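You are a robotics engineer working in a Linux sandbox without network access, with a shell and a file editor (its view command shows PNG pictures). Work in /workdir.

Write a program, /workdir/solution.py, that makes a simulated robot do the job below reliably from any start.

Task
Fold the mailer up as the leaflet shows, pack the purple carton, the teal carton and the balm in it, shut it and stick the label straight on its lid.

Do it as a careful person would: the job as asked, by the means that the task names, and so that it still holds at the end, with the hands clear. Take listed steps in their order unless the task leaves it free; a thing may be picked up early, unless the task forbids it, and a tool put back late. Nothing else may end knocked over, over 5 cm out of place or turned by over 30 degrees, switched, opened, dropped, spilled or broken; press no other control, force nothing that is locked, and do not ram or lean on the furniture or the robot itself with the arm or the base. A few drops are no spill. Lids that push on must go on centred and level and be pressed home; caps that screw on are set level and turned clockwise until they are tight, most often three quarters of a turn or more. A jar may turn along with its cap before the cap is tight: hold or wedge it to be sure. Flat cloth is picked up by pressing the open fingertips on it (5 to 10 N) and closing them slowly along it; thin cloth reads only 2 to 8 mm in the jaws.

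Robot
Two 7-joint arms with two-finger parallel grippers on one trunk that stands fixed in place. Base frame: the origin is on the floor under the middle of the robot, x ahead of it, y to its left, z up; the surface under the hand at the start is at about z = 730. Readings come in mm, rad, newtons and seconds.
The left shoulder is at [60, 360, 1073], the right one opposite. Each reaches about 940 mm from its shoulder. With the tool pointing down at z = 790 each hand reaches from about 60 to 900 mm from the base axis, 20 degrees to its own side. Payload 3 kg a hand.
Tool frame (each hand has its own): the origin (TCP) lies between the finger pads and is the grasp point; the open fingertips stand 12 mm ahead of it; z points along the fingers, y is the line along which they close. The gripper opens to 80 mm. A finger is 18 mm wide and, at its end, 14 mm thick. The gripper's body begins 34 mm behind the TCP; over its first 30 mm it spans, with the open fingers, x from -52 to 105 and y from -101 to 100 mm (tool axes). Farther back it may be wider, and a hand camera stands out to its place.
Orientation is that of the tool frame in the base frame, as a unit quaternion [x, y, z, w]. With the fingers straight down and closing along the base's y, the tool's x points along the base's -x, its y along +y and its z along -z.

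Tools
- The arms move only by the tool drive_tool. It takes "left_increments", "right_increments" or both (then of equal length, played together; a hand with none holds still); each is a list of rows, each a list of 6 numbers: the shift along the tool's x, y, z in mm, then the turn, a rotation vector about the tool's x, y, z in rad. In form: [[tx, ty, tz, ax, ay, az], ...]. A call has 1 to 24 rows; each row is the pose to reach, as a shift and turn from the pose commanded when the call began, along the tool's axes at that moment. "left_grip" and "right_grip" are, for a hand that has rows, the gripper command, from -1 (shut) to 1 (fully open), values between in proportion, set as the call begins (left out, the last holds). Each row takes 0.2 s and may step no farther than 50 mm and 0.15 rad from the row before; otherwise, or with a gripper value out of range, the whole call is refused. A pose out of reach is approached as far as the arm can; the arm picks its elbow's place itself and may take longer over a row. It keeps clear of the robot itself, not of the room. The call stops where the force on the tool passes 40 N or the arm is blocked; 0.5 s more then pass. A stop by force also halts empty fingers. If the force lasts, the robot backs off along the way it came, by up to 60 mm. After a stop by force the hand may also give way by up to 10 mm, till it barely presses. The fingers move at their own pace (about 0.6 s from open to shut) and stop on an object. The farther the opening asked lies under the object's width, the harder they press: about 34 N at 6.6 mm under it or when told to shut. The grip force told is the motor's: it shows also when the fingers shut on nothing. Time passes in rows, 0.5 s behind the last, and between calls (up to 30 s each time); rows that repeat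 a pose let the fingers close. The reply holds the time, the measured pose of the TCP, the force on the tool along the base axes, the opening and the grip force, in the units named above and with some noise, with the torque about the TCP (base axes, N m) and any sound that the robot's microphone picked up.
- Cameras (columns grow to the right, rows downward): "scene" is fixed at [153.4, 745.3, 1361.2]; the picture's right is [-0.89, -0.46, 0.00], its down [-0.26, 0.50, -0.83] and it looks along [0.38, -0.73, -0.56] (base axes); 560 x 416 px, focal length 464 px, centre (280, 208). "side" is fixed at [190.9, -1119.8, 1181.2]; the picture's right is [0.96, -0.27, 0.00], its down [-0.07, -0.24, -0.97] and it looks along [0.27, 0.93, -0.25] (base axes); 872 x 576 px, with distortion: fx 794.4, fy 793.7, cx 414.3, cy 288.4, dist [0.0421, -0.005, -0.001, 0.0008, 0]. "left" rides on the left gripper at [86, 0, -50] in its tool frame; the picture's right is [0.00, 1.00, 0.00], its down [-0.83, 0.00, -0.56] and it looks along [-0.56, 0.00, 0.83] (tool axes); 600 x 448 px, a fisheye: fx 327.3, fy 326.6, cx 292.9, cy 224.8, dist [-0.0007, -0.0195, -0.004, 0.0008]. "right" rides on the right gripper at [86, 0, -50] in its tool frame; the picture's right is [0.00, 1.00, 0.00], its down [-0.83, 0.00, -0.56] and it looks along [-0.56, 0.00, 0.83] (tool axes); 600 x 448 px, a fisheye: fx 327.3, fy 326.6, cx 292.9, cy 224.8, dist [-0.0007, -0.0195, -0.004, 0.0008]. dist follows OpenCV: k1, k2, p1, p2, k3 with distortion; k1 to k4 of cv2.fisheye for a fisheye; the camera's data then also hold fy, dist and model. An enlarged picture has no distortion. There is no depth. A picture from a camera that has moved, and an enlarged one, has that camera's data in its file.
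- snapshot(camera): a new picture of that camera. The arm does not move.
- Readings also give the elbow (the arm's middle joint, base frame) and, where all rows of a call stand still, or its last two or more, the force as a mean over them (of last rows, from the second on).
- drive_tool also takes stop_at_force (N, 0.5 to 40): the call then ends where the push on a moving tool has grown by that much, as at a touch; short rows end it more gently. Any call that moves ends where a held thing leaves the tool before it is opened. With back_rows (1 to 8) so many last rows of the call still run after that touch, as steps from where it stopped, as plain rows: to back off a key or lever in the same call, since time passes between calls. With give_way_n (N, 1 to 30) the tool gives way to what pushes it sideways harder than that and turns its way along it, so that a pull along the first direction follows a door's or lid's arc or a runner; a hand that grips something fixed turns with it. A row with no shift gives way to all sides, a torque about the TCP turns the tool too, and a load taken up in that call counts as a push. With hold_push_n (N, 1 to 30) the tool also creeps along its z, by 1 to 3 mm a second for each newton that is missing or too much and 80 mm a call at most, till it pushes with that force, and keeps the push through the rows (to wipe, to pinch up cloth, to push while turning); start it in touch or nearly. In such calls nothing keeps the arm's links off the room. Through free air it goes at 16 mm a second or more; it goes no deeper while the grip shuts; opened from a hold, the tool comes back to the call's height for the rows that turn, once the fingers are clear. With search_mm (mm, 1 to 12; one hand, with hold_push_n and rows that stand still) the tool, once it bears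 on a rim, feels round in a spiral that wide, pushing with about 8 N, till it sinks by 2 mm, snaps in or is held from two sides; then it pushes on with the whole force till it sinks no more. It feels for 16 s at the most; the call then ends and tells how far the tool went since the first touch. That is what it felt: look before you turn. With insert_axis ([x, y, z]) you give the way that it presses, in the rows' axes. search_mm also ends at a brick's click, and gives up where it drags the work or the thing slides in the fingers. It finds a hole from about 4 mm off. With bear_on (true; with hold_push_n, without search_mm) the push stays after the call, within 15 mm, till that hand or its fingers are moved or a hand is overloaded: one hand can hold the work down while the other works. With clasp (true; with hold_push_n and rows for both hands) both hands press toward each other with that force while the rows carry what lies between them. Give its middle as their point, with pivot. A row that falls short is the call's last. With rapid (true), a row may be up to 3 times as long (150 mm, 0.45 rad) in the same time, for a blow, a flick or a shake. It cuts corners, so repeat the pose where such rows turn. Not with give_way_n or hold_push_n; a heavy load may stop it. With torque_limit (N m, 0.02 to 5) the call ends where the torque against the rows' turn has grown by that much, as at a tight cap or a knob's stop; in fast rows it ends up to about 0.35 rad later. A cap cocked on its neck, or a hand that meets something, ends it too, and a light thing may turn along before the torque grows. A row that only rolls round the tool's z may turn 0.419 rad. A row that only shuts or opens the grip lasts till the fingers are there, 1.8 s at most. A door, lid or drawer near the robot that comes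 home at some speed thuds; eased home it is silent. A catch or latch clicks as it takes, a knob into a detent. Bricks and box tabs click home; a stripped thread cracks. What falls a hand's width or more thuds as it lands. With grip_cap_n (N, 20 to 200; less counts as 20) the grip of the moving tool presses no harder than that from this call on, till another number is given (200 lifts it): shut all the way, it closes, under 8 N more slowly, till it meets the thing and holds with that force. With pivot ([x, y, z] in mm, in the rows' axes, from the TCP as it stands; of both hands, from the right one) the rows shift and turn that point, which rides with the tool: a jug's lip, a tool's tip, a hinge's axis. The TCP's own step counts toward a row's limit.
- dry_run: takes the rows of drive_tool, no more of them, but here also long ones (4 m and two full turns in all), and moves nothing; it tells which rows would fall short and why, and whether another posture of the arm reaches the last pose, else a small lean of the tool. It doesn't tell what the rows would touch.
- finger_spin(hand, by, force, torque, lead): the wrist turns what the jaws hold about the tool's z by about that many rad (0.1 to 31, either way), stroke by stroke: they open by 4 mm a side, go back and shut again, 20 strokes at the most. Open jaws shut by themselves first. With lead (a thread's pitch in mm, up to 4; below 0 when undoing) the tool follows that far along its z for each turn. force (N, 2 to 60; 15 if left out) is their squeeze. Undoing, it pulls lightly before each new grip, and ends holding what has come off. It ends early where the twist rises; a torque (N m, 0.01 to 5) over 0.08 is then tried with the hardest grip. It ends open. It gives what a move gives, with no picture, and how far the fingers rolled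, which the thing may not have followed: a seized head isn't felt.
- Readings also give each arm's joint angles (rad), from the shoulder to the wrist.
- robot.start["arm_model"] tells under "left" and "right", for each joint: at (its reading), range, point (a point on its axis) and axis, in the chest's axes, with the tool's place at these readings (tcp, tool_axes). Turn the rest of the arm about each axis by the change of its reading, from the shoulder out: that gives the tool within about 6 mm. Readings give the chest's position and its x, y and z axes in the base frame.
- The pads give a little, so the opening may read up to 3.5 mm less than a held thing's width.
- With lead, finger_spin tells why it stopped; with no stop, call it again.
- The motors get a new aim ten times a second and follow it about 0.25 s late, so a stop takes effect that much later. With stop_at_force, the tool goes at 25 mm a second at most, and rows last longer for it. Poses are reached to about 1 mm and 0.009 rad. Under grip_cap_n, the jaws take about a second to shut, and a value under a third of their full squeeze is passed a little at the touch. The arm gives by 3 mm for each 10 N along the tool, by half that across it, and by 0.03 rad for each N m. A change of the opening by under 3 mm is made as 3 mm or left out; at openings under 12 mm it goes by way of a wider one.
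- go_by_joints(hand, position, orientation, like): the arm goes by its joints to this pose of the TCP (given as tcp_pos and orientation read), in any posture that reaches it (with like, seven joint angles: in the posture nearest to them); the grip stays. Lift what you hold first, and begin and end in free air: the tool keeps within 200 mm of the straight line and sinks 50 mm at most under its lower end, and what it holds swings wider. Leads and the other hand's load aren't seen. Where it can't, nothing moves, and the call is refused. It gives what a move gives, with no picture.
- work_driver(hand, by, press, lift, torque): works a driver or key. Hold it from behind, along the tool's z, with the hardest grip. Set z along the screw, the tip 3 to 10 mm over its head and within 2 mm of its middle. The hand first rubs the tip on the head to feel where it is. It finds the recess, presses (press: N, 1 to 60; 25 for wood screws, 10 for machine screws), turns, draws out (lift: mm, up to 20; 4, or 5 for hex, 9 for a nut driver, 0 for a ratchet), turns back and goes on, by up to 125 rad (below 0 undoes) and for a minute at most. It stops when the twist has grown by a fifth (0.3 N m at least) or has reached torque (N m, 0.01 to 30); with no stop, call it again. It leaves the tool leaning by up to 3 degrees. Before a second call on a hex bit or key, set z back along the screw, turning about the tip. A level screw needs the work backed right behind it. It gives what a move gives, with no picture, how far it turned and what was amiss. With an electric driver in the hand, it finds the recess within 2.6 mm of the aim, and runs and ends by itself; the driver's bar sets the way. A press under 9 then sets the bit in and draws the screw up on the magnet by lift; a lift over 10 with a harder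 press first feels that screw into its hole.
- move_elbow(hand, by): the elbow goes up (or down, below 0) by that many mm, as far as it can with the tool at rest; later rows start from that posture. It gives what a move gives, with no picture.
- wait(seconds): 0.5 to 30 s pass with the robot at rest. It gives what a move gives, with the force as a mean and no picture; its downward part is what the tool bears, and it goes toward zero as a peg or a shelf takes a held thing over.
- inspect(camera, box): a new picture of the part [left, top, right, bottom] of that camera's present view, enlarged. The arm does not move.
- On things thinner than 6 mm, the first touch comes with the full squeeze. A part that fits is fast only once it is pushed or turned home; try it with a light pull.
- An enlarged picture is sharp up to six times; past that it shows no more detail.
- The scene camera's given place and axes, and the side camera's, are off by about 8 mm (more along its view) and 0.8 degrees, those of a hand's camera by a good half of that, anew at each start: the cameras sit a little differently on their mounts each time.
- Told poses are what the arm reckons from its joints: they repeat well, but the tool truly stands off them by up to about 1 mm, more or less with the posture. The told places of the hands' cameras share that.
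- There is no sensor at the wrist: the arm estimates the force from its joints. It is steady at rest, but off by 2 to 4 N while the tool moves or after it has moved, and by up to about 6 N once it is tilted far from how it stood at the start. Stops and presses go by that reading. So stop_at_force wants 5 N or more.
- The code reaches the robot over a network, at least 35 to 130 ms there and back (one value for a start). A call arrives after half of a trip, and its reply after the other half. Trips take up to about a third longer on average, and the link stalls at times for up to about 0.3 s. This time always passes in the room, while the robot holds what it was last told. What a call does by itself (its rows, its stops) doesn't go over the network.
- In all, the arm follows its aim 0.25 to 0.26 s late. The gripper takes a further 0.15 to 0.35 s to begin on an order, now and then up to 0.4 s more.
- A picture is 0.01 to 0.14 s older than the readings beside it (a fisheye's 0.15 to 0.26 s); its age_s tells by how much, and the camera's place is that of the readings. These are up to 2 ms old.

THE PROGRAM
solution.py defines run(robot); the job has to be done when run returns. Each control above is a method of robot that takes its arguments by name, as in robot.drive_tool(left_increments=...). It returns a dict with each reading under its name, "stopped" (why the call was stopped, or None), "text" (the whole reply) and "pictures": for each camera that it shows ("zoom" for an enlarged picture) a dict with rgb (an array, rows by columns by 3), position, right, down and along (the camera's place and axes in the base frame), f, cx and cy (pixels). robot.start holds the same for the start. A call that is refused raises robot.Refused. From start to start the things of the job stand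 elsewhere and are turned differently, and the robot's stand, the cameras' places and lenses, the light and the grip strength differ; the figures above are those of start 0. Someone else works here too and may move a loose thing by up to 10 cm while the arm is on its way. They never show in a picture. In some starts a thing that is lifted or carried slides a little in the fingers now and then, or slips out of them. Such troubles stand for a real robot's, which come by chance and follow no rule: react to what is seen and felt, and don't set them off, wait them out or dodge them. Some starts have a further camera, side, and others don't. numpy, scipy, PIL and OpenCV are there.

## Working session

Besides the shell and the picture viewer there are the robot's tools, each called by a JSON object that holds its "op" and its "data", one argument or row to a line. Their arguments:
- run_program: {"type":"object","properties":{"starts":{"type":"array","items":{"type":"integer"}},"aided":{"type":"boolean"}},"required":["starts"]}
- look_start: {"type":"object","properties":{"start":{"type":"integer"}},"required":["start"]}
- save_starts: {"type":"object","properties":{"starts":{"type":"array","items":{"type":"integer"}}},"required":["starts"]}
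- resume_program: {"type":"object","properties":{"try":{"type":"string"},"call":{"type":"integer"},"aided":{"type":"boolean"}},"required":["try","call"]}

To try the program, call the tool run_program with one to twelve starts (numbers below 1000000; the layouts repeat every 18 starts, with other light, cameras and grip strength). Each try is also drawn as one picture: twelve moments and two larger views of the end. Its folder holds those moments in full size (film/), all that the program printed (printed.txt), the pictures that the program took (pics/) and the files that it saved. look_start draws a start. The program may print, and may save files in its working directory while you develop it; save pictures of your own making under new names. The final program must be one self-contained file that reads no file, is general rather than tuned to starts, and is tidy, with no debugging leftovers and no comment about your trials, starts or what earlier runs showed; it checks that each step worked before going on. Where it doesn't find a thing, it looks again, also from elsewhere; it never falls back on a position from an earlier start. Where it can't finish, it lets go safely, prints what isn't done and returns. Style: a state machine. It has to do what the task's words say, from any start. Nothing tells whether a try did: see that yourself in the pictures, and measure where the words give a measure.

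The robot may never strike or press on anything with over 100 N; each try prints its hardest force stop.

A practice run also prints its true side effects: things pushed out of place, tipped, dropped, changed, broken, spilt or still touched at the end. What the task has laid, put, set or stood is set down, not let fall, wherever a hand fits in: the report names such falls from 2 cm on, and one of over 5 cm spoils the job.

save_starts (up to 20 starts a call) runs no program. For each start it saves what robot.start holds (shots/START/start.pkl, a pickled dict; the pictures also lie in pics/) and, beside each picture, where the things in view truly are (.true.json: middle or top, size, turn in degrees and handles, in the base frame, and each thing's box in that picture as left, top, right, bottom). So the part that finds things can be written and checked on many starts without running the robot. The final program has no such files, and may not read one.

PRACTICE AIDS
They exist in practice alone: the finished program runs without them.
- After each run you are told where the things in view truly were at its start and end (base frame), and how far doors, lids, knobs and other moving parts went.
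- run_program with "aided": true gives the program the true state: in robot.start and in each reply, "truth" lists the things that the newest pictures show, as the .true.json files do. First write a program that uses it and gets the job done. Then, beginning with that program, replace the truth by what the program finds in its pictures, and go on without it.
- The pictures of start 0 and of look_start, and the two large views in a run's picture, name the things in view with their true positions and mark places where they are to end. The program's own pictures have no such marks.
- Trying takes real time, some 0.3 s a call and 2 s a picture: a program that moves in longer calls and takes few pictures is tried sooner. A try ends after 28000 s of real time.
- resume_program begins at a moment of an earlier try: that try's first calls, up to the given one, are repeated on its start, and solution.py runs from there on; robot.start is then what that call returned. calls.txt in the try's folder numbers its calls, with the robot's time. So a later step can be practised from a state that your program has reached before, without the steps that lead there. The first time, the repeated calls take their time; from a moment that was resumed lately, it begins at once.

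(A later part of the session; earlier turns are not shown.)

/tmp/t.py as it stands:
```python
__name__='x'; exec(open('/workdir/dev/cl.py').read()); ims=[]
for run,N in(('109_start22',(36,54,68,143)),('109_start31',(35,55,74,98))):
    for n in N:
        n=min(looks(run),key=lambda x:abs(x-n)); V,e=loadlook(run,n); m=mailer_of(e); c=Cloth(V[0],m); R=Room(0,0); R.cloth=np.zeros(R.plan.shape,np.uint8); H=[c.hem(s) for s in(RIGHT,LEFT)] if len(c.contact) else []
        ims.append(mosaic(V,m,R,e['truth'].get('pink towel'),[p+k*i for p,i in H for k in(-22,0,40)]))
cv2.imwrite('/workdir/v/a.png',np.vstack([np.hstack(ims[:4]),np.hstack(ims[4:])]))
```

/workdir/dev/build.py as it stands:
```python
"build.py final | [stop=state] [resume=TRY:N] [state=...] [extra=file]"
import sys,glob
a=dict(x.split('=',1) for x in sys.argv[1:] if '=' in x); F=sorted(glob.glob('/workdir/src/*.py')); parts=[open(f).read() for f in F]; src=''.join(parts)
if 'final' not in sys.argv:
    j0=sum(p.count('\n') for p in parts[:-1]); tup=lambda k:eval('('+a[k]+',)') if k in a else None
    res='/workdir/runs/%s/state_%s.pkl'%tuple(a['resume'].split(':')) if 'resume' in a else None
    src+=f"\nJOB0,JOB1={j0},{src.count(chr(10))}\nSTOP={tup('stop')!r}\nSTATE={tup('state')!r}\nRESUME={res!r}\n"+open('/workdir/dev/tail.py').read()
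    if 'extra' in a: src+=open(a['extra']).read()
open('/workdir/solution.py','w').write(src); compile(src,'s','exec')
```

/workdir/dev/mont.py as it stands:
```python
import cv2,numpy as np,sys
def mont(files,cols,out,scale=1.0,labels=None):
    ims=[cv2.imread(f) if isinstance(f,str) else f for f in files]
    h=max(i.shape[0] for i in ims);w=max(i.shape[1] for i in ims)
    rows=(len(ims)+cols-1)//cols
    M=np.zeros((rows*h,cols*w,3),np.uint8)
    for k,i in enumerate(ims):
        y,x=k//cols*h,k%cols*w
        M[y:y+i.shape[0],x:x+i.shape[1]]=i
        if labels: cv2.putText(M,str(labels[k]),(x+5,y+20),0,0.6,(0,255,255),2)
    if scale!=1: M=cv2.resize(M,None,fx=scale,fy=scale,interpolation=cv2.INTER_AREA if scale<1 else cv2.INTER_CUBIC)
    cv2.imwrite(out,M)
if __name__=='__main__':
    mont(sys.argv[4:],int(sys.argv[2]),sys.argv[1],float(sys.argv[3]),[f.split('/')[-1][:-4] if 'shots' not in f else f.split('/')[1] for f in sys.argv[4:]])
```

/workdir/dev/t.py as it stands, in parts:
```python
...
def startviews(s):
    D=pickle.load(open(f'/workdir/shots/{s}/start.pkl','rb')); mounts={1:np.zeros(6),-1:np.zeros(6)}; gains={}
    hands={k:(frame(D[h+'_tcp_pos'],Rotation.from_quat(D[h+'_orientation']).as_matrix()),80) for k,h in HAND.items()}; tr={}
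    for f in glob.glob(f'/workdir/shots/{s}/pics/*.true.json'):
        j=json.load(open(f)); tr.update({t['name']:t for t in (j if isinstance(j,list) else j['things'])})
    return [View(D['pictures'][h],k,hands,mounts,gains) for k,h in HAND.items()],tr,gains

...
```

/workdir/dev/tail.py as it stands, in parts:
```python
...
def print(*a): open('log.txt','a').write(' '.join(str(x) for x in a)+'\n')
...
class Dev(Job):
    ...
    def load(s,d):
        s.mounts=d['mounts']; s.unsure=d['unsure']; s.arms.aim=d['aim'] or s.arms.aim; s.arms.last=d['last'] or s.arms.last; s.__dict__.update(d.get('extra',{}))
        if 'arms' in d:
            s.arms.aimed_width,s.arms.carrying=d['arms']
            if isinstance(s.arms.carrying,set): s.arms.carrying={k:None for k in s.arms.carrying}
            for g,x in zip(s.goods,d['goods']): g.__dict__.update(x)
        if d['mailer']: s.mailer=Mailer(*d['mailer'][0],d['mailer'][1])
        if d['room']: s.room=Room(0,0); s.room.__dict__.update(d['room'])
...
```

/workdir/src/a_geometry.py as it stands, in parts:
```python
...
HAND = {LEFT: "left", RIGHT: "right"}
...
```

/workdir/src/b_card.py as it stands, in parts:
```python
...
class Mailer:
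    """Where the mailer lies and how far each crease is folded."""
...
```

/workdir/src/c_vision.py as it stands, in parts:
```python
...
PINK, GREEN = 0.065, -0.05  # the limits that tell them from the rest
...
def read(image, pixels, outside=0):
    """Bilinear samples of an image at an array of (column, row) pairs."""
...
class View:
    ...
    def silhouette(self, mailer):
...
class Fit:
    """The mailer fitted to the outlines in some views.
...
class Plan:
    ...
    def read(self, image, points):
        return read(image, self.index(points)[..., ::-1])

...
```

```bash
cd /workdir && cat > dev/screen.py <<'EOF'
exec(open('/workdir/dev/t.py').read())
from multiprocessing import Pool
def work(s):
    cv2.setNumThreads(1)
    V,tr,gains=startviews(s); D=pickle.load(open(f'/workdir/shots/{s}/start.pkl','rb')); t=tr['mailer']
    fit=Fit(V,Mailer(*t['centre'][:2],t['yaw']+90),calibrate=True); o=dict(s=s,share=fit.share); X=[]
    for v in V:
        raw0=np.asarray(D['pictures'][HAND[v.side]]['rgb'],np.float32); raw=cv2.GaussianBlur(raw0,(0,0),1.2)
        m=(cv2.erode(v.silhouette(fit.mailer),np.ones((9,9)))*v.clear)>0.5
        mat=cv2.erode(((v.chroma<GREEN)*v.clear).astype(np.uint8),np.ones((7,7)))>0
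        if m.sum()<300: m=(v.chroma>0.12)
        r=raw[m][:,0]/raw[m][:,1]
        X.append((np.percentile(r,5)*gains[v.side],np.median(raw[mat][:,1]),np.median(raw[mat][:,1]),gains[v.side],gains[v.side],np.median(raw[mat][:,2]/raw[mat][:,1]),np.median(raw[mat][:,2]/raw[mat][:,1]),(raw0-raw)[mat].std(),np.percentile(raw[mat][:,1],95)/np.percentile(raw[mat][:,1],5),np.percentile(v.chroma[mat],97)))
    X=np.array(X)
    for k,f,c in zip(('wash','dark','bright','gainlo','gainhi','warm','cool','noise','contrast','matglare'),(min,min,max,min,max,min,max,max,max,max),X.T): o[k]=f(c)*(1 if f is min else -1)
    return o
if __name__=='__main__':
    S=sorted(int(x) for x in os.listdir('shots'))
    with Pool(2) as p: R=p.map(work,S)
    for k in R[0]:
        if k!='s': print(k,'median %.2f'%abs(np.median([r[k] for r in R])),' '.join(f"{r['s']}({r['s']%18}):{abs(r[k]):.2f}" for r in sorted(R,key=lambda r:r[k])[:7]))
EOF
OMP_NUM_THREADS=1 python dev/screen.py
```

```text
share median 0.95 130(4):0.82 1030(4):0.86 158(14):0.86 106(16):0.87 1066(4):0.87 1012(4):0.87 112(4):0.87
wash median 1.39 124(16):0.94 106(16):0.94 16(16):0.94 1006(16):0.99 157(13):1.03 109(1):1.10 1075(13):1.10
dark median 95.95 1021(13):54.55 1044(0):57.08 1039(13):57.13 1069(7):57.36 1050(6):58.54 139(13):63.26 17(17):63.71
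bright median 119.47 1075(13):191.88 10(10):172.96 1028(2):169.40 1077(15):166.52 1000(10):163.92 1073(11):159.34 1020(12):157.51
gainlo median 0.99 10(10):0.77 157(13):0.86 2(2):0.87 8(8):0.90 139(13):0.90 148(4):0.91 153(9):0.91
gainhi median 1.02 1007(17):1.14 1014(6):1.12 123(15):1.10 1021(13):1.10 1068(6):1.10 145(1):1.09 1050(6):1.09
warm median 0.95 2(2):0.81 1069(7):0.84 148(4):0.84 1074(12):0.84 157(13):0.84 1015(7):0.84 155(11):0.85
cool median 0.97 129(3):1.08 1042(16):1.06 151(7):1.06 1011(3):1.06 1037(11):1.05 133(7):1.05 1050(6):1.05
noise median 2.52 10(10):5.02 1078(16):4.79 150(6):3.87 107(17):3.87 1042(16):3.86 1068(6):3.71 1006(16):3.62
contrast median 2.17 142(16):4.94 8(8):4.42 10(10):4.40 109(1):4.25 1075(13):3.95 1058(14):3.87 113(5):3.73
matglare median 0.12 1021(13):0.07 10(10):0.07 142(16):0.08 141(15):0.09 153(9):0.10 117(9):0.10 3(3):0.10
```

```bash
cd /workdir && python - <<'EOF'
exec(open('/workdir/dev/t.py').read())
ims=[];L=[]
for s in (1075,109,1021,1069,1050,1007,1028,1078,142,1073,1074,1011):
    for h in ('left','right'):
        ims.append(cv2.imread(f'shots/{s}/pics/000_{h}.png')); L.append(f'{s} {h[0]}')
mont(ims,6,'v/a.png',0.42,L)
EOF
python dev/build.py && python -c "import ast;ast.parse(open('/workdir/solution.py').read())"
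```

```text
(no output)
```

View /workdir/v/a.png

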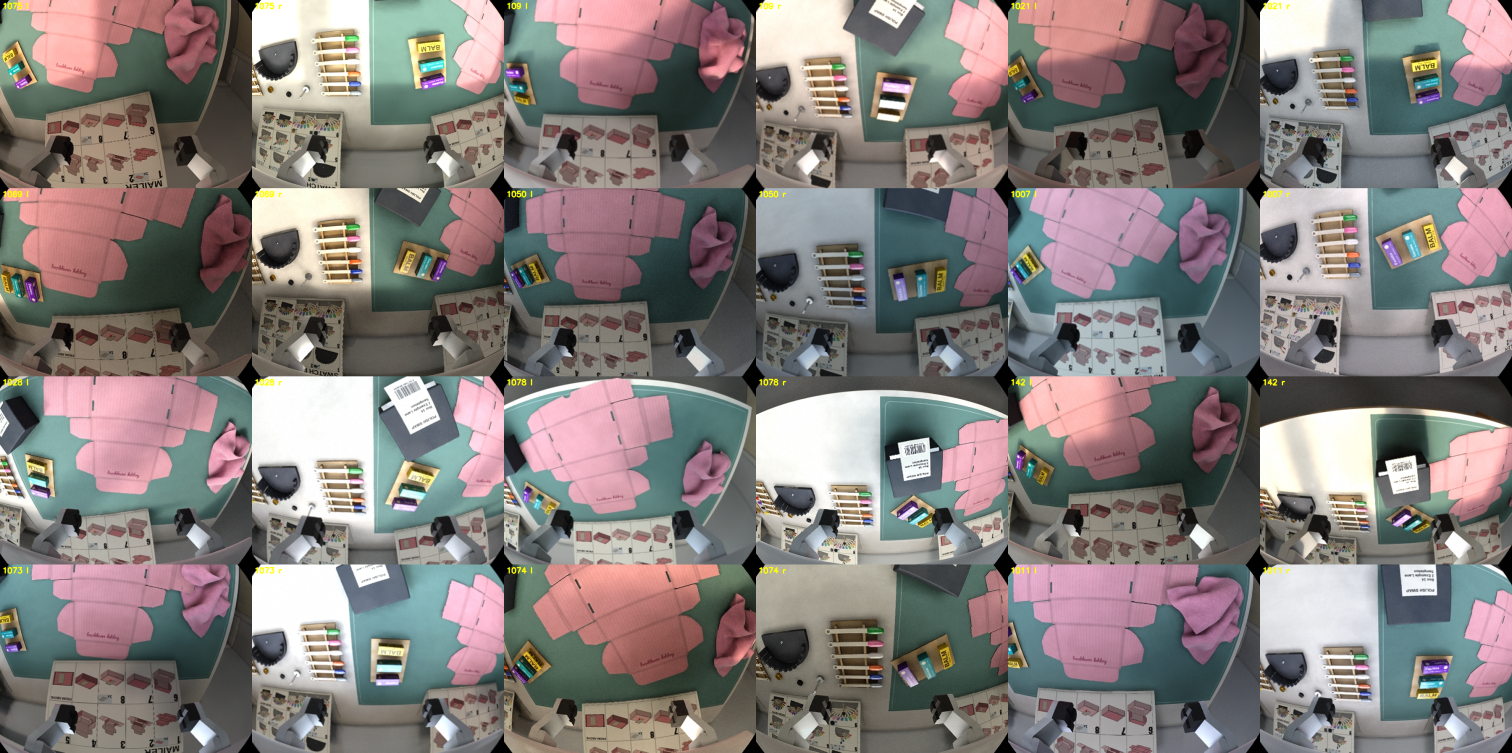

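{"op": "run_program", "data": {
  "starts": [283,1075,109,1021,1069,1050,1007,1028,1078,142,1073,1074],
  "aided": true
}}

```text
start 283: the program ran to its end; ended at 900 s after 566 calls; force stops 0; side effects: none; picture: runs/142_start283/film.png
truly, at the start (base frame, mm): mailer middle [452.0, 232.0, 732.0], turned -106.0 degrees; purple carton middle [698.0, -30.0, 749.0], turned -73.0 degrees; mailer inside top [455.0, 231.0, 733.0], turned -106.0 degrees; teal carton middle [643.0, -45.0, 749.0], turned -75.0 degrees; balm middle [589.0, -60.0, 747.0], turned -78.0 degrees; label middle [372.0, -163.0, 805.0], turned -83.0 degrees; label feeder middle [410.0, -158.0, 767.0], turned -83.0 degrees; mailer back wall middle [541.0, 206.0, 732.0], turned to -0.1 degrees (shut 90.0, open 0.0); mailer left back ear middle [574.0, 324.0, 732.0], turned to -0.0 degrees (shut 90.0, open 0.0); mailer lid middle [629.0, 181.0, 732.0], turned to 0.1 degrees (shut 90.0, open 0.0); mailer left lid wing middle [660.0, 286.0, 732.0], turned to -0.0 degrees (shut 90.0, open 0.0); goods board middle [643.0, -45.0, 733.0], turned -75.0 degrees; mailer left outer wall middle [488.0, 357.0, 732.0], turned to 1.0 degrees (shut 90.0, open 0.0); mailer left wall top middle [498.0, 390.0, 733.0], turned to 1.3 degrees (shut 90.0, open 0.0); mailer left inner wall middle [507.0, 423.0, 735.0], turned to 1.3 degrees (shut 90.0, open 0.0); mailer right back ear middle [506.0, 89.0, 732.0], turned to 0.1 degrees (shut 90.0, open 0.0)
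truly, at the end (base frame, mm): mailer middle [453.0, 158.0, 731.0], turned -90.0 degrees; label middle [454.0, 140.0, 794.0], turned -90.0 degrees; mailer right wall top middle [453.0, 63.0, 795.0], turned to 83.2 degrees (shut 90.0, open 0.0); mailer left wall top middle [454.0, 253.0, 795.0], turned to 89.6 degrees (shut 90.0, open 0.0); mailer left lid wing middle [454.0, 245.0, 769.0], turned to 89.6 degrees (shut 90.0, open 0.0); mailer left outer wall middle [454.0, 257.0, 763.0], turned to 89.6 degrees (shut 90.0, open 0.0); mailer right outer wall middle [453.0, 60.0, 763.0], turned to 89.6 degrees (shut 90.0, open 0.0); mailer right lid wing middle [454.0, 73.0, 769.0], turned to 95.1 degrees (shut 90.0, open 0.0); mailer right inner wall middle [453.0, 67.0, 764.0], turned to 96.1 degrees (shut 90.0, open 0.0); mailer left inner wall middle [454.0, 249.0, 764.0], turned to 89.8 degrees (shut 90.0, open 0.0); label feeder middle [410.0, -158.0, 767.0], turned -83.0 degrees; mailer lid middle [454.0, 158.0, 792.0], turned to 91.5 degrees (shut 90.0, open 0.0); goods board middle [643.0, -45.0, 733.0], turned -75.0 degrees; mailer back wall middle [514.0, 158.0, 763.0], turned to 90.7 degrees (shut 90.0, open 0.0); pink towel middle [546.0, 540.0, 754.0], its own corners [[621.0, 623.0, 734.0], [504.0, 549.0, 733.0], [505.0, 455.0, 733.0], [551.0, 413.0, 746.0]], 26% lying open; mailer tuck flap middle [395.0, 158.0, 762.0], turned to 88.1 degrees (shut 90.0, open 0.0)
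truly, parts that move: mailer back wall turns from 90 (shut) to 0 (open) degrees: -0.1 at the start, -0.1 to 139.7 on the way, 90.7 at the end; mailer left back ear turns from 90 (shut) to 0 (open) degrees: -0 at the start, -10.1 to 139.9 on the way, 89.5 at the end; mailer lid turns from 90 (shut) to 0 (open) degrees: 0.1 at the start, -140 to 91.5 on the way, 91.5 at the end; mailer left lid wing turns from 90 (shut) to 0 (open) degrees: -0 at the start, -0 to 170.3 on the way, 89.6 at the end; mailer left outer wall turns from 90 (shut) to 0 (open) degrees: 1 at the start, -0.1 to 90.4 on the way, 89.6 at the end; mailer left wall top turns from 90 (shut) to 0 (open) degrees: 1.3 at the start, -0.2 to 98.8 on the way, 89.6 at the end; mailer left inner wall turns from 90 (shut) to 0 (open) degrees: 1.3 at the start, 0 to 103.9 on the way, 89.8 at the end; mailer right back ear turns from 90 (shut) to 0 (open) degrees: 0.1 at the start, -10.1 to 140.1 on the way, 89.6 at the end

start 1075: the program ran to its end; ended at 507 s after 384 calls; force stops 0; side effects: none; picture: runs/142_start1075/film.png
truly, at the start (base frame, mm): mailer middle [452.0, 232.0, 732.0], turned -106.0 degrees; purple carton middle [698.0, -30.0, 749.0], turned -73.0 degrees; mailer inside top [455.0, 231.0, 733.0], turned -106.0 degrees; teal carton middle [643.0, -45.0, 749.0], turned -75.0 degrees; balm middle [589.0, -60.0, 747.0], turned -78.0 degrees; label middle [372.0, -163.0, 805.0], turned -82.0 degrees; swatch stick middle [608.0, -318.0, 748.0], turned 90.0 degrees; swatch stick middle [574.0, -318.0, 748.0], turned 89.0 degrees; mailer left back ear middle [574.0, 324.0, 732.0], turned to -0.0 degrees (shut 90.0, open 0.0); swatch stick middle [642.0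, -318.0, 748.0], turned 91.0 degrees; swatch stick middle [679.0, -318.0, 748.0], turned 89.0 degrees; mailer left lid wing middle [660.0, 287.0, 732.0], turned to -0.0 degrees (shut 90.0, open 0.0); mailer left wall top middle [497.0, 390.0, 733.0], turned to 1.3 degrees (shut 90.0, open 0.0); mailer left outer wall middle [488.0, 357.0, 732.0], turned to 1.0 degrees (shut 90.0, open 0.0); swatch stick middle [713.0, -318.0, 748.0], turned 90.0 degrees; label feeder middle [410.0, -158.0, 767.0], turned -82.0 degrees
truly, at the end (base frame, mm): mailer middle [450.0, 144.0, 732.0], turned -97.0 degrees; purple carton middle [702.0, -39.0, 749.0], turned -80.0 degrees; mailer inside top [454.0, 144.0, 733.0], turned -97.0 degrees; teal carton middle [643.0, -58.0, 749.0], turned -84.0 degrees; balm middle [591.0, -51.0, 747.0], turned -87.0 degrees; label middle [372.0, -163.0, 805.0], turned -83.0 degrees; mailer left inner wall middle [475.0, 342.0, 740.0], turned to -0.2 degrees (shut 90.0, open 0.0); mailer left wall top middle [471.0, 308.0, 737.0], turned to -0.1 degrees (shut 90.0, open 0.0); mailer right back ear middle [525.0, 11.0, 732.0], turned to 0.9 degrees (shut 90.0, open 0.0); mailer left front ear middle [396.0, 274.0, 761.0], turned to -12.5 degrees (shut 90.0, open 0.0); label feeder middle [410.0, -158.0, 767.0], turned -83.0 degrees; mailer right wall top middle [429.0, -19.0, 732.0], turned to 0.3 degrees (shut 90.0, open 0.0); mailer right inner wall middle [425.0, -53.0, 732.0], turned to 0.2 degrees (shut 90.0, open 0.0); mailer left outer wall middle [467.0, 273.0, 734.0], turned to 4.7 degrees (shut 90.0, open 0.0); mailer right outer wall middle [433.0, 15.0, 732.0], turned to 0.2 degrees (shut 90.0, open 0.0); mailer right front ear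 middle [364.0, 33.0, 761.0], turned to -12.5 degrees (shut 90.0, open 0.0)
truly, parts that move: mailer left back ear turns from 90 (shut) to 0 (open) degrees: -0 at the start, -0 to 5.2 on the way, 0.8 at the end; mailer left lid wing turns from 90 (shut) to 0 (open) degrees: -0 at the start, -0 to 105.8 on the way, 64.6 at the end; mailer left wall top turns from 90 (shut) to 0 (open) degrees: 1.3 at the start, -1 to 7.9 on the way, -0.1 at the end; mailer left outer wall turns from 90 (shut) to 0 (open) degrees: 1 at the start, -0 to 21.2 on the way, 4.7 at the end; mailer front wall turns from 90 (shut) to 0 (open) degrees: -0 at the start, -0 to 146.9 on the way, 84 at the end; mailer left front ear turns from 90 (shut) to 0 (open) degrees: -0 at the start, -12.5 to 1.2 on the way, -12.5 at the end; mailer right inner wall turns from 90 (shut) to 0 (open) degrees: -0 at the start, -0 to 0.4 on the way, 0.2 at the end; mailer right front ear turns from 90 (shut) to 0 (open) degrees: 0.1 at the start, -27.9 to 1.3 on the way, -12.5 at the end

start 109: the program ran to its end; ended at 864 s after 525 calls; force stops 1, the hardest at 40 N; side effects: none; picture: runs/142_start109/film.png
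truly, at the start (base frame, mm): mailer middle [431.0, 87.0, 731.0], turned -102.0 degrees; purple carton middle [580.0, -269.0, 749.0], turned 84.0 degrees; mailer inside top [435.0, 87.0, 733.0], turned -102.0 degrees; teal carton middle [636.0, -277.0, 749.0], turned 82.0 degrees; balm middle [691.0, -285.0, 747.0], turned 79.0 degrees; label middle [369.0, -285.0, 805.0], turned -120.0 degrees; label feeder middle [402.0, -304.0, 767.0], turned -120.0 degrees; mailer back wall middle [523.0, 69.0, 731.0], turned to -0.0 degrees (shut 90.0, open 0.0); mailer lid middle [612.0, 50.0, 731.0], turned to 0.0 degrees (shut 90.0, open 0.0); mailer left back ear middle [546.0, 189.0, 731.0], turned to 0.0 degrees (shut 90.0, open 0.0); mailer left lid wing middle [635.0, 158.0, 731.0], turned to 0.0 degrees (shut 90.0, open 0.0); swatch stick middle [524.0, -468.0, 748.0], turned 89.0 degrees; swatch stick middle [558.0, -468.0, 748.0], turned 90.0 degrees; mailer left outer wall middle [458.0, 215.0, 732.0], turned to 0.2 degrees (shut 90.0, open 0.0); swatch stick middle [592.0, -468.0, 748.0], turned 91.0 degrees; goods board middle [636.0, -277.0, 733.0], turned 82.0 degrees
truly, at the end (base frame, mm): mailer middle [453.0, 120.0, 731.0], turned -91.0 degrees; label middle [452.0, 103.0, 794.0], turned -91.0 degrees; mailer left wall top middle [455.0, 215.0, 795.0], turned to 82.0 degrees (shut 90.0, open 0.0); mailer right wall top middle [451.0, 24.0, 795.0], turned to 80.7 degrees (shut 90.0, open 0.0); pink towel middle [507.0, 385.0, 753.0], its own corners [[564.0, 473.0, 733.0], [452.0, 399.0, 732.0], [385.0, 333.0, 733.0], [675.0, 394.0, 733.0]], 31% lying open; mailer left lid wing middle [455.0, 207.0, 769.0], turned to 89.8 degrees (shut 90.0, open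 0.0); mailer left outer wall middle [455.0, 218.0, 763.0], turned to 89.6 degrees (shut 90.0, open 0.0); mailer right outer wall middle [451.0, 21.0, 763.0], turned to 89.6 degrees (shut 90.0, open 0.0); mailer right lid wing middle [452.0, 35.0, 769.0], turned to 95.4 degrees (shut 90.0, open 0.0); mailer left inner wall middle [455.0, 211.0, 764.0], turned to 97.3 degrees (shut 90.0, open 0.0); mailer right inner wall middle [451.0, 28.0, 765.0], turned to 98.6 degrees (shut 90.0, open 0.0); mailer lid middle [454.0, 120.0, 792.0], turned to 91.5 degrees (shut 90.0, open 0.0); mailer back wall middle [514.0, 118.0, 763.0], turned to 90.7 degrees (shut 90.0, open 0.0); mailer front wall middle [391.0, 121.0, 763.0], turned to 89.4 degrees (shut 90.0, open 0.0); label feeder middle [402.0, -305.0, 767.0], turned -120.0 degrees; goods board middle [636.0, -277.0, 733.0], turned 82.0 degrees
truly, parts that move: mailer back wall turns from 90 (shut) to 0 (open) degrees: -0 at the start, -0 to 139.5 on the way, 90.7 at the end; mailer lid turns from 90 (shut) to 0 (open) degrees: 0 at the start, -140 to 91.5 on the way, 91.5 at the end; mailer left back ear turns from 90 (shut) to 0 (open) degrees: 0 at the start, -9.8 to 140 on the way, 89.6 at the end; mailer left lid wing turns from 90 (shut) to 0 (open) degrees: 0 at the start, 0 to 169 on the way, 89.8 at the end; mailer left outer wall turns from 90 (shut) to 0 (open) degrees: 0.2 at the start, -0.1 to 90.4 on the way, 89.6 at the end; mailer right inner wall turns from 90 (shut) to 0 (open) degrees: -0 at the start, -0 to 110.2 on the way, 98.6 at the end; mailer right wall top turns from 90 (shut) to 0 (open) degrees: -0 at the start, -0.2 to 98.2 on the way, 80.7 at the end; mailer right outer wall turns from 90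 (shut) to 0 (open) degrees: 0 at the start, -1.4 to 90.4 on the way, 89.6 at the end

start 1021: the program ran to its end; ended at 1079 s after 696 calls; force stops 2, the hardest at 40 N; side effects: none; picture: runs/142_start1021/film.png
truly, at the start (base frame, mm): mailer middle [452.0, 232.0, 732.0], turned -106.0 degrees; purple carton middle [698.0, -30.0, 749.0], turned -73.0 degrees; mailer inside top [455.0, 231.0, 733.0], turned -106.0 degrees; teal carton middle [643.0, -45.0, 749.0], turned -75.0 degrees; balm middle [589.0, -60.0, 747.0], turned -78.0 degrees; label middle [372.0, -163.0, 805.0], turned -82.0 degrees; mailer left back ear middle [574.0, 324.0, 732.0], turned to -0.0 degrees (shut 90.0, open 0.0); mailer left outer wall middle [488.0, 357.0, 732.0], turned to 1.0 degrees (shut 90.0, open 0.0); mailer left wall top middle [497.0, 390.0, 733.0], turned to 1.3 degrees (shut 90.0, open 0.0); mailer left inner wall middle [507.0, 423.0, 735.0], turned to 1.3 degrees (shut 90.0, open 0.0); mailer left lid wing middle [660.0, 287.0, 732.0], turned to -0.0 degrees (shut 90.0, open 0.0); label feeder middle [410.0, -158.0, 767.0], turned -82.0 degrees; mailer back wall middle [541.0, 206.0, 732.0], turned to -0.1 degrees (shut 90.0, open 0.0); pink towel middle [558.0, 535.0, 753.0], its own corners [[614.0, 623.0, 733.0], [502.0, 549.0, 732.0], [438.0, 488.0, 733.0], [725.0, 544.0, 733.0]], 30% lying open; swatch stick middle [574.0, -318.0, 748.0], turned 89.0 degrees; mailer left front ear middle [397.0, 375.0, 732.0], turned to -0.0 degrees (shut 90.0, open 0.0)
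truly, at the end (base frame, mm): label middle [459.0, 130.0, 794.0], turned -92.0 degrees; mailer left wall top middle [457.0, 242.0, 795.0], turned to 89.3 degrees (shut 90.0, open 0.0); mailer right wall top middle [453.0, 51.0, 795.0], turned to 87.7 degrees (shut 90.0, open 0.0); mailer left lid wing middle [458.0, 234.0, 769.0], turned to 89.6 degrees (shut 90.0, open 0.0); mailer left outer wall middle [457.0, 245.0, 763.0], turned to 89.6 degrees (shut 90.0, open 0.0); mailer left inner wall middle [457.0, 238.0, 764.0], turned to 90.1 degrees (shut 90.0, open 0.0); mailer right outer wall middle [453.0, 48.0, 763.0], turned to 89.6 degrees (shut 90.0, open 0.0); mailer right lid wing middle [454.0, 62.0, 769.0], turned to 95.6 degrees (shut 90.0, open 0.0); mailer right inner wall middle [453.0, 55.0, 764.0], turned to 91.6 degrees (shut 90.0, open 0.0); label feeder middle [410.0, -158.0, 767.0], turned -82.0 degrees; mailer lid middle [456.0, 146.0, 792.0], turned to 91.5 degrees (shut 90.0, open 0.0); goods board middle [643.0, -45.0, 733.0], turned -75.0 degrees; mailer back wall middle [516.0, 145.0, 763.0], turned to 90.7 degrees (shut 90.0, open 0.0); mailer front wall middle [393.0, 148.0, 763.0], turned to 89.3 degrees (shut 90.0, open 0.0); pink towel middle [556.0, 569.0, 759.0], its own corners [[632.0, 615.0, 733.0], [506.0, 551.0, 735.0], [633.0, 537.0, 770.0], [650.0, 512.0, 746.0]], 18% lying open; swatch stick middle [574.0, -318.0, 748.0], turned 89.0 degrees
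truly, parts that move: mailer left back ear turns from 90 (shut) to 0 (open) degrees: -0 at the start, -8.4 to 139.9 on the way, 89.5 at the end; mailer left outer wall turns from 90 (shut) to 0 (open) degrees: 1 at the start, -0 to 90.4 on the way, 89.6 at the end; mailer left wall top turns from 90 (shut) to 0 (open) degrees: 1.3 at the start, -0.5 to 98.7 on the way, 89.3 at the end; mailer left inner wall turns from 90 (shut) to 0 (open) degrees: 1.3 at the start, -0 to 107.8 on the way, 90.1 at the end; mailer left lid wing turns from 90 (shut) to 0 (open) degrees: -0 at the start, -0 to 171.8 on the way, 89.6 at the end; mailer back wall turns from 90 (shut) to 0 (open) degrees: -0.1 at the start, -0.1 to 138.9 on the way, 90.7 at the end; mailer left front ear turns from 90 (shut) to 0 (open) degrees: -0 at the start, -12 to 138.2 on the way, 89.5 at the end; mailer front wall turns from 90 (shut) to 0 (open) degrees: -0 at the start, -0 to 146.6 on the way, 89.3 at the end

start 1069: the program ran to its end; ended at 846 s after 493 calls; force stops 3, the hardest at 40 N; side effects: none; picture: runs/142_start1069/film.png
truly, at the start (base frame, mm): mailer middle [431.0, 128.0, 731.0], turned -104.0 degrees; purple carton middle [702.0, -55.0, 749.0], turned -11.0 degrees; mailer inside top [435.0, 127.0, 733.0], turned -104.0 degrees; teal carton middle [689.0, -111.0, 749.0], turned -13.0 degrees; balm middle [677.0, -165.0, 747.0], turned -16.0 degrees; label middle [449.0, -166.0, 805.0], turned -117.0 degrees; mailer left back ear middle [550.0, 224.0, 731.0], turned to 0.0 degrees (shut 90.0, open 0.0); mailer left lid wing middle [638.0, 189.0, 731.0], turned to 0.0 degrees (shut 90.0, open 0.0); mailer back wall middle [521.0, 105.0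, 731.0], turned to -0.0 degrees (shut 90.0, open 0.0); mailer left outer wall middle [463.0, 254.0, 731.0], turned to 0.0 degrees (shut 90.0, open 0.0); mailer lid middle [610.0, 82.0, 731.0], turned to 0.0 degrees (shut 90.0, open 0.0); mailer left wall top middle [471.0, 287.0, 731.0], turned to 0.0 degrees (shut 90.0, open 0.0); mailer left inner wall middle [480.0, 321.0, 731.0], turned to 0.0 degrees (shut 90.0, open 0.0); mailer tuck flap middle [695.0, 61.0, 731.0], turned to -0.0 degrees (shut 90.0, open 0.0); label feeder middle [483.0, -183.0, 767.0], turned -117.0 degrees; mailer left front ear middle [372.0, 269.0, 731.0], turned to -0.0 degrees (shut 90.0, open 0.0)
truly, at the end (base frame, mm): mailer middle [456.0, 132.0, 731.0], turned -91.0 degrees; label middle [455.0, 116.0, 794.0], turned -91.0 degrees; mailer left wall top middle [457.0, 228.0, 795.0], turned to 82.4 degrees (shut 90.0, open 0.0); mailer right wall top middle [454.0, 37.0, 795.0], turned to 80.6 degrees (shut 90.0, open 0.0); mailer left lid wing middle [458.0, 220.0, 769.0], turned to 89.6 degrees (shut 90.0, open 0.0); mailer left outer wall middle [457.0, 231.0, 763.0], turned to 89.6 degrees (shut 90.0, open 0.0); label feeder middle [483.0, -183.0, 767.0], turned -117.0 degrees; mailer right outer wall middle [454.0, 34.0, 763.0], turned to 89.6 degrees (shut 90.0, open 0.0); mailer left inner wall middle [457.0, 224.0, 764.0], turned to 96.9 degrees (shut 90.0, open 0.0); mailer right lid wing middle [455.0, 48.0, 769.0], turned to 95.4 degrees (shut 90.0, open 0.0); mailer right inner wall middle [454.0, 41.0, 765.0], turned to 98.7 degrees (shut 90.0, open 0.0); mailer lid middle [456.0, 132.0, 792.0], turned to 91.5 degrees (shut 90.0, open 0.0); pink towel middle [558.0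, 484.0, 753.0], its own corners [[614.0, 573.0, 733.0], [502.0, 499.0, 732.0], [433.0, 427.0, 733.0], [725.0, 494.0, 733.0]], 31% lying open; mailer back wall middle [517.0, 131.0, 763.0], turned to 90.7 degrees (shut 90.0, open 0.0); mailer tuck flap middle [397.0, 134.0, 762.0], turned to 88.1 degrees (shut 90.0, open 0.0); mailer front wall middle [394.0, 134.0, 763.0], turned to 89.4 degrees (shut 90.0, open 0.0)
truly, parts that move: mailer left back ear turns from 90 (shut) to 0 (open) degrees: 0 at the start, -9.5 to 139.9 on the way, 89.6 at the end; mailer left lid wing turns from 90 (shut) to 0 (open) degrees: 0 at the start, 0 to 172 on the way, 89.6 at the end; mailer back wall turns from 90 (shut) to 0 (open) degrees: -0 at the start, -0 to 139.4 on the way, 90.7 at the end; mailer left outer wall turns from 90 (shut) to 0 (open) degrees: 0 at the start, -0.1 to 90.4 on the way, 89.6 at the end; mailer lid turns from 90 (shut) to 0 (open) degrees: 0 at the start, -140 to 91.5 on the way, 91.5 at the end; mailer left wall top turns from 90 (shut) to 0 (open) degrees: 0 at the start, -0.2 to 98.3 on the way, 82.4 at the end; mailer left inner wall turns from 90 (shut) to 0 (open) degrees: 0 at the start, 0 to 104.2 on the way, 96.9 at the end; mailer tuck flap turns from 90 (shut) to 0 (open) degrees: -0 at the start, -0 to 126.7 on the way, 88.1 at the end

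start 1050: the program ran to its end; ended at 808 s after 496 calls; force stops 0; side effects: none; picture: runs/142_start1050/film.png
truly, at the start (base frame, mm): mailer middle [425.0, 130.0, 731.0], turned -95.0 degrees; purple carton middle [619.0, -205.0, 749.0], turned -165.0 degrees; mailer inside top [429.0, 130.0, 733.0], turned -95.0 degrees; teal carton middle [607.0, -149.0, 749.0], turned -167.0 degrees; balm middle [595.0, -95.0, 747.0], turned -170.0 degrees; label middle [328.0, -184.0, 805.0], turned -98.0 degrees; swatch stick middle [524.0, -368.0, 748.0], turned 89.0 degrees; label feeder middle [366.0, -189.0, 767.0], turned -98.0 degrees; swatch stick middle [558.0, -368.0, 748.0], turned 90.0 degrees; swatch stick middle [592.0, -368.0, 748.0], turned 91.0 degrees; swatch stick middle [629.0, -368.0, 748.0], turned 89.0 degrees; stick rest middle [610.0, -370.0, 737.0], turned -90.0 degrees; goods board middle [607.0, -149.0, 733.0], turned -167.0 degrees; swatch stick middle [663.0, -368.0, 748.0], turned 90.0 degrees; mailer left back ear middle [526.0, 245.0, 731.0], turned to 0.0 degrees (shut 90.0, open 0.0); mailer left outer wall middle [435.0, 260.0, 731.0], turned to 0.0 degrees (shut 90.0, open 0.0)
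truly, at the end (base frame, mm): mailer middle [436.0, 116.0, 731.0], turned -90.0 degrees; label middle [439.0, 99.0, 794.0], turned -91.0 degrees; mailer left wall top middle [437.0, 211.0, 795.0], turned to 82.1 degrees (shut 90.0, open 0.0); mailer right wall top middle [436.0, 21.0, 795.0], turned to 80.4 degrees (shut 90.0, open 0.0); mailer left lid wing middle [438.0, 203.0, 769.0], turned to 90.0 degrees (shut 90.0, open 0.0); mailer left outer wall middle [437.0, 214.0, 763.0], turned to 89.6 degrees (shut 90.0, open 0.0); mailer left inner wall middle [437.0, 207.0, 764.0], turned to 97.2 degrees (shut 90.0, open 0.0); mailer right outer wall middle [436.0, 17.0, 763.0], turned to 89.6 degrees (shut 90.0, open 0.0); mailer right lid wing middle [436.0, 31.0, 769.0], turned to 95.8 degrees (shut 90.0, open 0.0); mailer right inner wall middle [436.0, 24.0, 765.0], turned to 98.8 degrees (shut 90.0, open 0.0); label feeder middle [366.0, -189.0, 767.0], turned -98.0 degrees; mailer lid middle [437.0, 116.0, 792.0], turned to 91.5 degrees (shut 90.0, open 0.0); pink towel middle [508.0, 485.0, 753.0], its own corners [[564.0, 573.0, 733.0], [452.0, 499.0, 732.0], [389.0, 439.0, 733.0], [675.0, 494.0, 733.0]], 30% lying open; goods board middle [607.0, -149.0, 733.0], turned -167.0 degrees; mailer back wall middle [497.0, 115.0, 763.0], turned to 90.7 degrees (shut 90.0, open 0.0); mailer front wall middle [375.0, 116.0, 763.0], turned to 89.4 degrees (shut 90.0, open 0.0)
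truly, parts that move: mailer left back ear turns from 90 (shut) to 0 (open) degrees: 0 at the start, -9.4 to 139.9 on the way, 89.6 at the end; mailer left outer wall turns from 90 (shut) to 0 (open) degrees: 0 at the start, -0.1 to 90.4 on the way, 89.6 at the end; mailer right inner wall turns from 90 (shut) to 0 (open) degrees: 0 at the start, 0 to 109.7 on the way, 98.8 at the end; mailer left wall top turns from 90 (shut) to 0 (open) degrees: 0 at the start, -0.2 to 98.4 on the way, 82.1 at the end; mailer left front ear turns from 90 (shut) to 0 (open) degrees: -0 at the start, -12.3 to 137.9 on the way, 89.5 at the end; mailer right wall top turns from 90 (shut) to 0 (open) degrees: 0 at the start, -0.2 to 98.7 on the way, 80.4 at the end; mailer left inner wall turns from 90 (shut) to 0 (open) degrees: 0 at the start, 0 to 103.4 on the way, 97.2 at the end; mailer right outer wall turns from 90 (shut) to 0 (open) degrees: 0 at the start, -1.2 to 90.4 on the way, 89.6 at the end

start 1007: the program ran to its end; ended at 970 s after 603 calls; force stops 0; side effects: none; picture: runs/142_start1007/film.png
truly, at the start (base frame, mm): mailer middle [495.0, 203.0, 732.0], turned -117.0 degrees; purple carton middle [672.0, -160.0, 749.0], turned -152.0 degrees; mailer inside top [498.0, 201.0, 733.0], turned -117.0 degrees; teal carton middle [647.0, -109.0, 749.0], turned -154.0 degrees; balm middle [622.0, -58.0, 747.0], turned -157.0 degrees; label middle [383.0, -168.0, 805.0], turned -62.0 degrees; goods board middle [647.0, -109.0, 733.0], turned -154.0 degrees; swatch stick middle [608.0, -318.0, 748.0], turned 90.0 degrees; swatch stick middle [642.0, -318.0, 748.0], turned 91.0 degrees; swatch stick middle [574.0, -318.0, 748.0],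 turned 89.0 degrees; swatch stick middle [679.0, -318.0, 748.0], turned 89.0 degrees; mailer left outer wall middle [554.0, 319.0, 732.0], turned to 0.1 degrees (shut 90.0, open 0.0); swatch stick middle [713.0, -318.0, 748.0], turned 90.0 degrees; mailer left wall top middle [570.0, 350.0, 732.0], turned to 0.8 degrees (shut 90.0, open 0.0); stick rest middle [660.0, -320.0, 737.0], turned -90.0 degrees; mailer left back ear middle [632.0, 270.0, 732.0], turned to 0.1 degrees (shut 90.0, open 0.0)
truly, at the end (base frame, mm): label middle [458.0, 108.0, 794.0], turned -90.0 degrees; mailer left wall top middle [456.0, 219.0, 794.0], turned to 90.5 degrees (shut 90.0, open 0.0); mailer right wall top middle [457.0, 29.0, 795.0], turned to 81.4 degrees (shut 90.0, open 0.0); label feeder middle [417.0, -150.0, 767.0], turned -62.0 degrees; mailer left lid wing middle [456.0, 211.0, 769.0], turned to 89.5 degrees (shut 90.0, open 0.0); mailer left outer wall middle [456.0, 222.0, 763.0], turned to 89.6 degrees (shut 90.0, open 0.0); mailer right outer wall middle [457.0, 25.0, 763.0], turned to 89.6 degrees (shut 90.0, open 0.0); mailer right lid wing middle [458.0, 39.0, 769.0], turned to 95.6 degrees (shut 90.0, open 0.0); mailer left inner wall middle [456.0, 215.0, 763.0], turned to 88.9 degrees (shut 90.0, open 0.0); mailer right inner wall middle [457.0, 32.0, 765.0], turned to 97.9 degrees (shut 90.0, open 0.0); mailer lid middle [457.0, 124.0, 792.0], turned to 91.5 degrees (shut 90.0, open 0.0); goods board middle [647.0, -109.0, 733.0], turned -154.0 degrees; mailer back wall middle [517.0, 124.0, 763.0], turned to 90.7 degrees (shut 90.0, open 0.0); mailer front wall middle [395.0, 123.0, 763.0], turned to 89.4 degrees (shut 90.0, open 0.0); pink towel middle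 [557.0, 533.0, 752.0], its own corners [[614.0, 623.0, 733.0], [502.0, 549.0, 732.0], [432.0, 477.0, 733.0], [725.0, 544.0, 733.0]], 32% lying open; swatch stick middle [574.0, -318.0, 748.0], turned 89.0 degrees
truly, parts that move: mailer left outer wall turns from 90 (shut) to 0 (open) degrees: 0.1 at the start, -2.4 to 90.4 on the way, 89.6 at the end; mailer left wall top turns from 90 (shut) to 0 (open) degrees: 0.8 at the start, -0.2 to 99.2 on the way, 90.5 at the end; mailer left back ear turns from 90 (shut) to 0 (open) degrees: 0.1 at the start, -9 to 140.1 on the way, 89.6 at the end; mailer front wall turns from 90 (shut) to 0 (open) degrees: 0 at the start, 0 to 146.7 on the way, 89.4 at the end; mailer left front ear turns from 90 (shut) to 0 (open) degrees: 0.4 at the start, -12.1 to 137.5 on the way, 89.5 at the end; mailer right inner wall turns from 90 (shut) to 0 (open) degrees: 0 at the start, 0 to 108.9 on the way, 97.9 at the end; mailer right front ear turns from 90 (shut) to 0 (open) degrees: 0.5 at the start, -27.9 to 138.8 on the way, 89.5 at the end; mailer right wall top turns from 90 (shut) to 0 (open) degrees: 0 at the start, -0.2 to 98.6 on the way, 81.4 at the end

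start 1028: the program ran to its end; ended at 821 s after 493 calls; force stops 0; side effects: none; picture: runs/142_start1028/film.png
truly, at the start (base frame, mm): mailer middle [456.0, 146.0, 731.0], turned -96.0 degrees; purple carton middle [748.0, -180.0, 749.0], turned -102.0 degrees; mailer inside top [460.0, 145.0, 733.0], turned -96.0 degrees; teal carton middle [693.0, -165.0, 749.0], turned -105.0 degrees; balm middle [639.0, -151.0, 747.0], turned -108.0 degrees; label middle [453.0, -208.0, 805.0], turned -58.0 degrees; label feeder middle [486.0, -188.0, 767.0], turned -58.0 degrees; swatch stick middle [624.0, -368.0, 748.0], turned 89.0 degrees; mailer back wall middle [548.0, 136.0, 731.0], turned to -0.0 degrees (shut 90.0, open 0.0); swatch stick middle [658.0, -368.0, 748.0], turned 90.0 degrees; mailer lid middle [639.0, 127.0, 731.0], turned to -0.0 degrees (shut 90.0, open 0.0); mailer right back ear middle [535.0, 15.0, 731.0], turned to 0.0 degrees (shut 90.0, open 0.0); mailer left back ear middle [559.0, 258.0, 731.0], turned to 0.0 degrees (shut 90.0, open 0.0); swatch stick middle [692.0, -368.0, 748.0], turned 91.0 degrees; mailer right outer wall middle [443.0, 16.0, 731.0], turned to 0.0 degrees (shut 90.0, open 0.0); mailer right lid wing middle [629.0, 17.0, 731.0], turned to 0.0 degrees (shut 90.0, open 0.0)
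truly, at the end (base frame, mm): label middle [462.0, 114.0, 794.0], turned -91.0 degrees; mailer left wall top middle [461.0, 228.0, 795.0], turned to 89.3 degrees (shut 90.0, open 0.0); mailer right wall top middle [459.0, 37.0, 795.0], turned to 81.5 degrees (shut 90.0, open 0.0); mailer left lid wing middle [462.0, 220.0, 769.0], turned to 89.8 degrees (shut 90.0, open 0.0); mailer left outer wall middle [461.0, 231.0, 763.0], turned to 89.6 degrees (shut 90.0, open 0.0); label feeder middle [486.0, -188.0, 767.0], turned -58.0 degrees; mailer right outer wall middle [459.0, 34.0, 763.0], turned to 89.6 degrees (shut 90.0, open 0.0); mailer left inner wall middle [461.0, 224.0, 764.0], turned to 90.1 degrees (shut 90.0, open 0.0); mailer right lid wing middle [460.0, 48.0, 769.0], turned to 95.2 degrees (shut 90.0, open 0.0); mailer right inner wall middle [459.0, 41.0, 764.0], turned to 97.8 degrees (shut 90.0, open 0.0); mailer lid middle [461.0, 133.0, 792.0], turned to 91.5 degrees (shut 90.0, open 0.0); mailer back wall middle [521.0, 132.0, 763.0], turned to 90.7 degrees (shut 90.0, open 0.0); pink towel middle [608.0, 485.0, 753.0], its own corners [[664.0, 573.0, 733.0], [552.0, 499.0, 732.0], [489.0, 439.0, 733.0], [775.0, 494.0, 733.0]], 30% lying open; mailer tuck flap middle [401.0, 133.0, 762.0], turned to 88.1 degrees (shut 90.0, open 0.0); mailer front wall middle [398.0, 133.0, 763.0], turned to 89.4 degrees (shut 90.0, open 0.0); goods board middle [693.0, -165.0, 733.0], turned -105.0 degrees
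truly, parts that move: mailer back wall turns from 90 (shut) to 0 (open) degrees: -0 at the start, -0 to 138.7 on the way, 90.7 at the end; mailer lid turns from 90 (shut) to 0 (open) degrees: -0 at the start, -140 to 91.5 on the way, 91.5 at the end; mailer right back ear turns from 90 (shut) to 0 (open) degrees: 0 at the start, -8 to 140.2 on the way, 89.6 at the end; mailer left back ear turns from 90 (shut) to 0 (open) degrees: 0 at the start, -8 to 139.8 on the way, 89.5 at the end; mailer right outer wall turns from 90 (shut) to 0 (open) degrees: 0 at the start, -1.1 to 90.4 on the way, 89.6 at the end; mailer right lid wing turns from 90 (shut) to 0 (open) degrees: 0 at the start, 0 to 171.1 on the way, 95.2 at the end; mailer left front ear turns from 90 (shut) to 0 (open) degrees: -0 at the start, -12.4 to 137.8 on the way, 89.5 at the end; mailer right inner wall turns from 90 (shut) to 0 (open) degrees: 0 at the start, 0 to 110.8 on the way, 97.8 at the end

start 1078: the program ran to its end; ended at 830 s after 487 calls; force stops 0; side effects: none; picture: runs/142_start1078/film.png
truly, at the start (base frame, mm): mailer middle [541.0, 50.0, 731.0], turned -76.0 degrees; purple carton middle [751.0, -235.0, 749.0], turned 143.0 degrees; mailer inside top [545.0, 51.0, 733.0], turned -76.0 degrees; teal carton middle [787.0, -191.0, 749.0], turned 141.0 degrees; balm middle [822.0, -147.0, 747.0], turned 138.0 degrees; label middle [527.0, -254.0, 805.0], turned -77.0 degrees; label feeder middle [565.0, -246.0, 767.0], turned -77.0 degrees; mailer left outer wall middle [509.0, 176.0, 731.0], turned to 0.0 degrees (shut 90.0, open 0.0); mailer left wall top middle [500.0, 209.0, 731.0], turned to 0.0 degrees (shut 90.0, open 0.0); mailer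 left inner wall middle [492.0, 242.0, 731.0], turned to 0.0 degrees (shut 90.0, open 0.0); mailer left front ear middle [422.0, 145.0, 731.0], turned to -0.0 degrees (shut 90.0, open 0.0); mailer left back ear middle [600.0, 191.0, 731.0], turned to 0.0 degrees (shut 90.0, open 0.0); swatch stick middle [674.0, -418.0, 748.0], turned 89.0 degrees; mailer front wall middle [452.0, 26.0, 731.0], turned to 0.0 degrees (shut 90.0, open 0.0); mailer back wall middle [632.0, 73.0, 731.0], turned to -0.0 degrees (shut 90.0, open 0.0); mailer right inner wall middle [591.0, -143.0, 731.0], turned to 0.0 degrees (shut 90.0, open 0.0)
truly, at the end (base frame, mm): mailer middle [452.0, 125.0, 731.0], turned -90.0 degrees; label middle [452.0, 108.0, 794.0], turned -91.0 degrees; mailer left wall top middle [453.0, 220.0, 795.0], turned to 86.3 degrees (shut 90.0, open 0.0); mailer right wall top middle [452.0, 30.0, 795.0], turned to 85.3 degrees (shut 90.0, open 0.0); mailer left lid wing middle [454.0, 212.0, 769.0], turned to 89.4 degrees (shut 90.0, open 0.0); mailer left outer wall middle [453.0, 223.0, 763.0], turned to 89.6 degrees (shut 90.0, open 0.0); mailer right outer wall middle [451.0, 26.0, 763.0], turned to 89.6 degrees (shut 90.0, open 0.0); mailer left inner wall middle [453.0, 216.0, 764.0], turned to 93.0 degrees (shut 90.0, open 0.0); mailer right lid wing middle [452.0, 40.0, 769.0], turned to 95.3 degrees (shut 90.0, open 0.0); mailer right inner wall middle [452.0, 34.0, 764.0], turned to 94.0 degrees (shut 90.0, open 0.0); mailer lid middle [453.0, 125.0, 792.0], turned to 91.5 degrees (shut 90.0, open 0.0); label feeder middle [565.0, -246.0, 767.0], turned -77.0 degrees; mailer back wall middle [513.0, 124.0, 763.0], turned to 90.7 degrees (shut 90.0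, open 0.0); pink towel middle [658.0, 435.0, 753.0], its own corners [[714.0, 523.0, 733.0], [602.0, 449.0, 732.0], [539.0, 389.0, 733.0], [825.0, 444.0, 733.0]], 30% lying open; mailer front wall middle [390.0, 125.0, 763.0], turned to 89.4 degrees (shut 90.0, open 0.0); goods board middle [787.0, -191.0, 733.0], turned 141.0 degrees
truly, parts that move: mailer left outer wall turns from 90 (shut) to 0 (open) degrees: 0 at the start, -0.1 to 90.4 on the way, 89.6 at the end; mailer left wall top turns from 90 (shut) to 0 (open) degrees: 0 at the start, -0.2 to 98.7 on the way, 86.3 at the end; mailer left inner wall turns from 90 (shut) to 0 (open) degrees: 0 at the start, 0 to 105.7 on the way, 93 at the end; mailer left front ear turns from 90 (shut) to 0 (open) degrees: -0 at the start, -10.3 to 138.9 on the way, 89.5 at the end; mailer left back ear turns from 90 (shut) to 0 (open) degrees: 0 at the start, -10.1 to 140 on the way, 89.6 at the end; mailer front wall turns from 90 (shut) to 0 (open) degrees: 0 at the start, 0 to 145.5 on the way, 89.4 at the end; mailer back wall turns from 90 (shut) to 0 (open) degrees: -0 at the start, -0 to 139.7 on the way, 90.7 at the end; mailer right inner wall turns from 90 (shut) to 0 (open) degrees: 0 at the start, 0 to 106.4 on the way, 94 at the end

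start 142: the program ran to its end; ended at 826 s after 510 calls; force stops 1, the hardest at 40 N; side effects: none; picture: runs/142_start142/film.png
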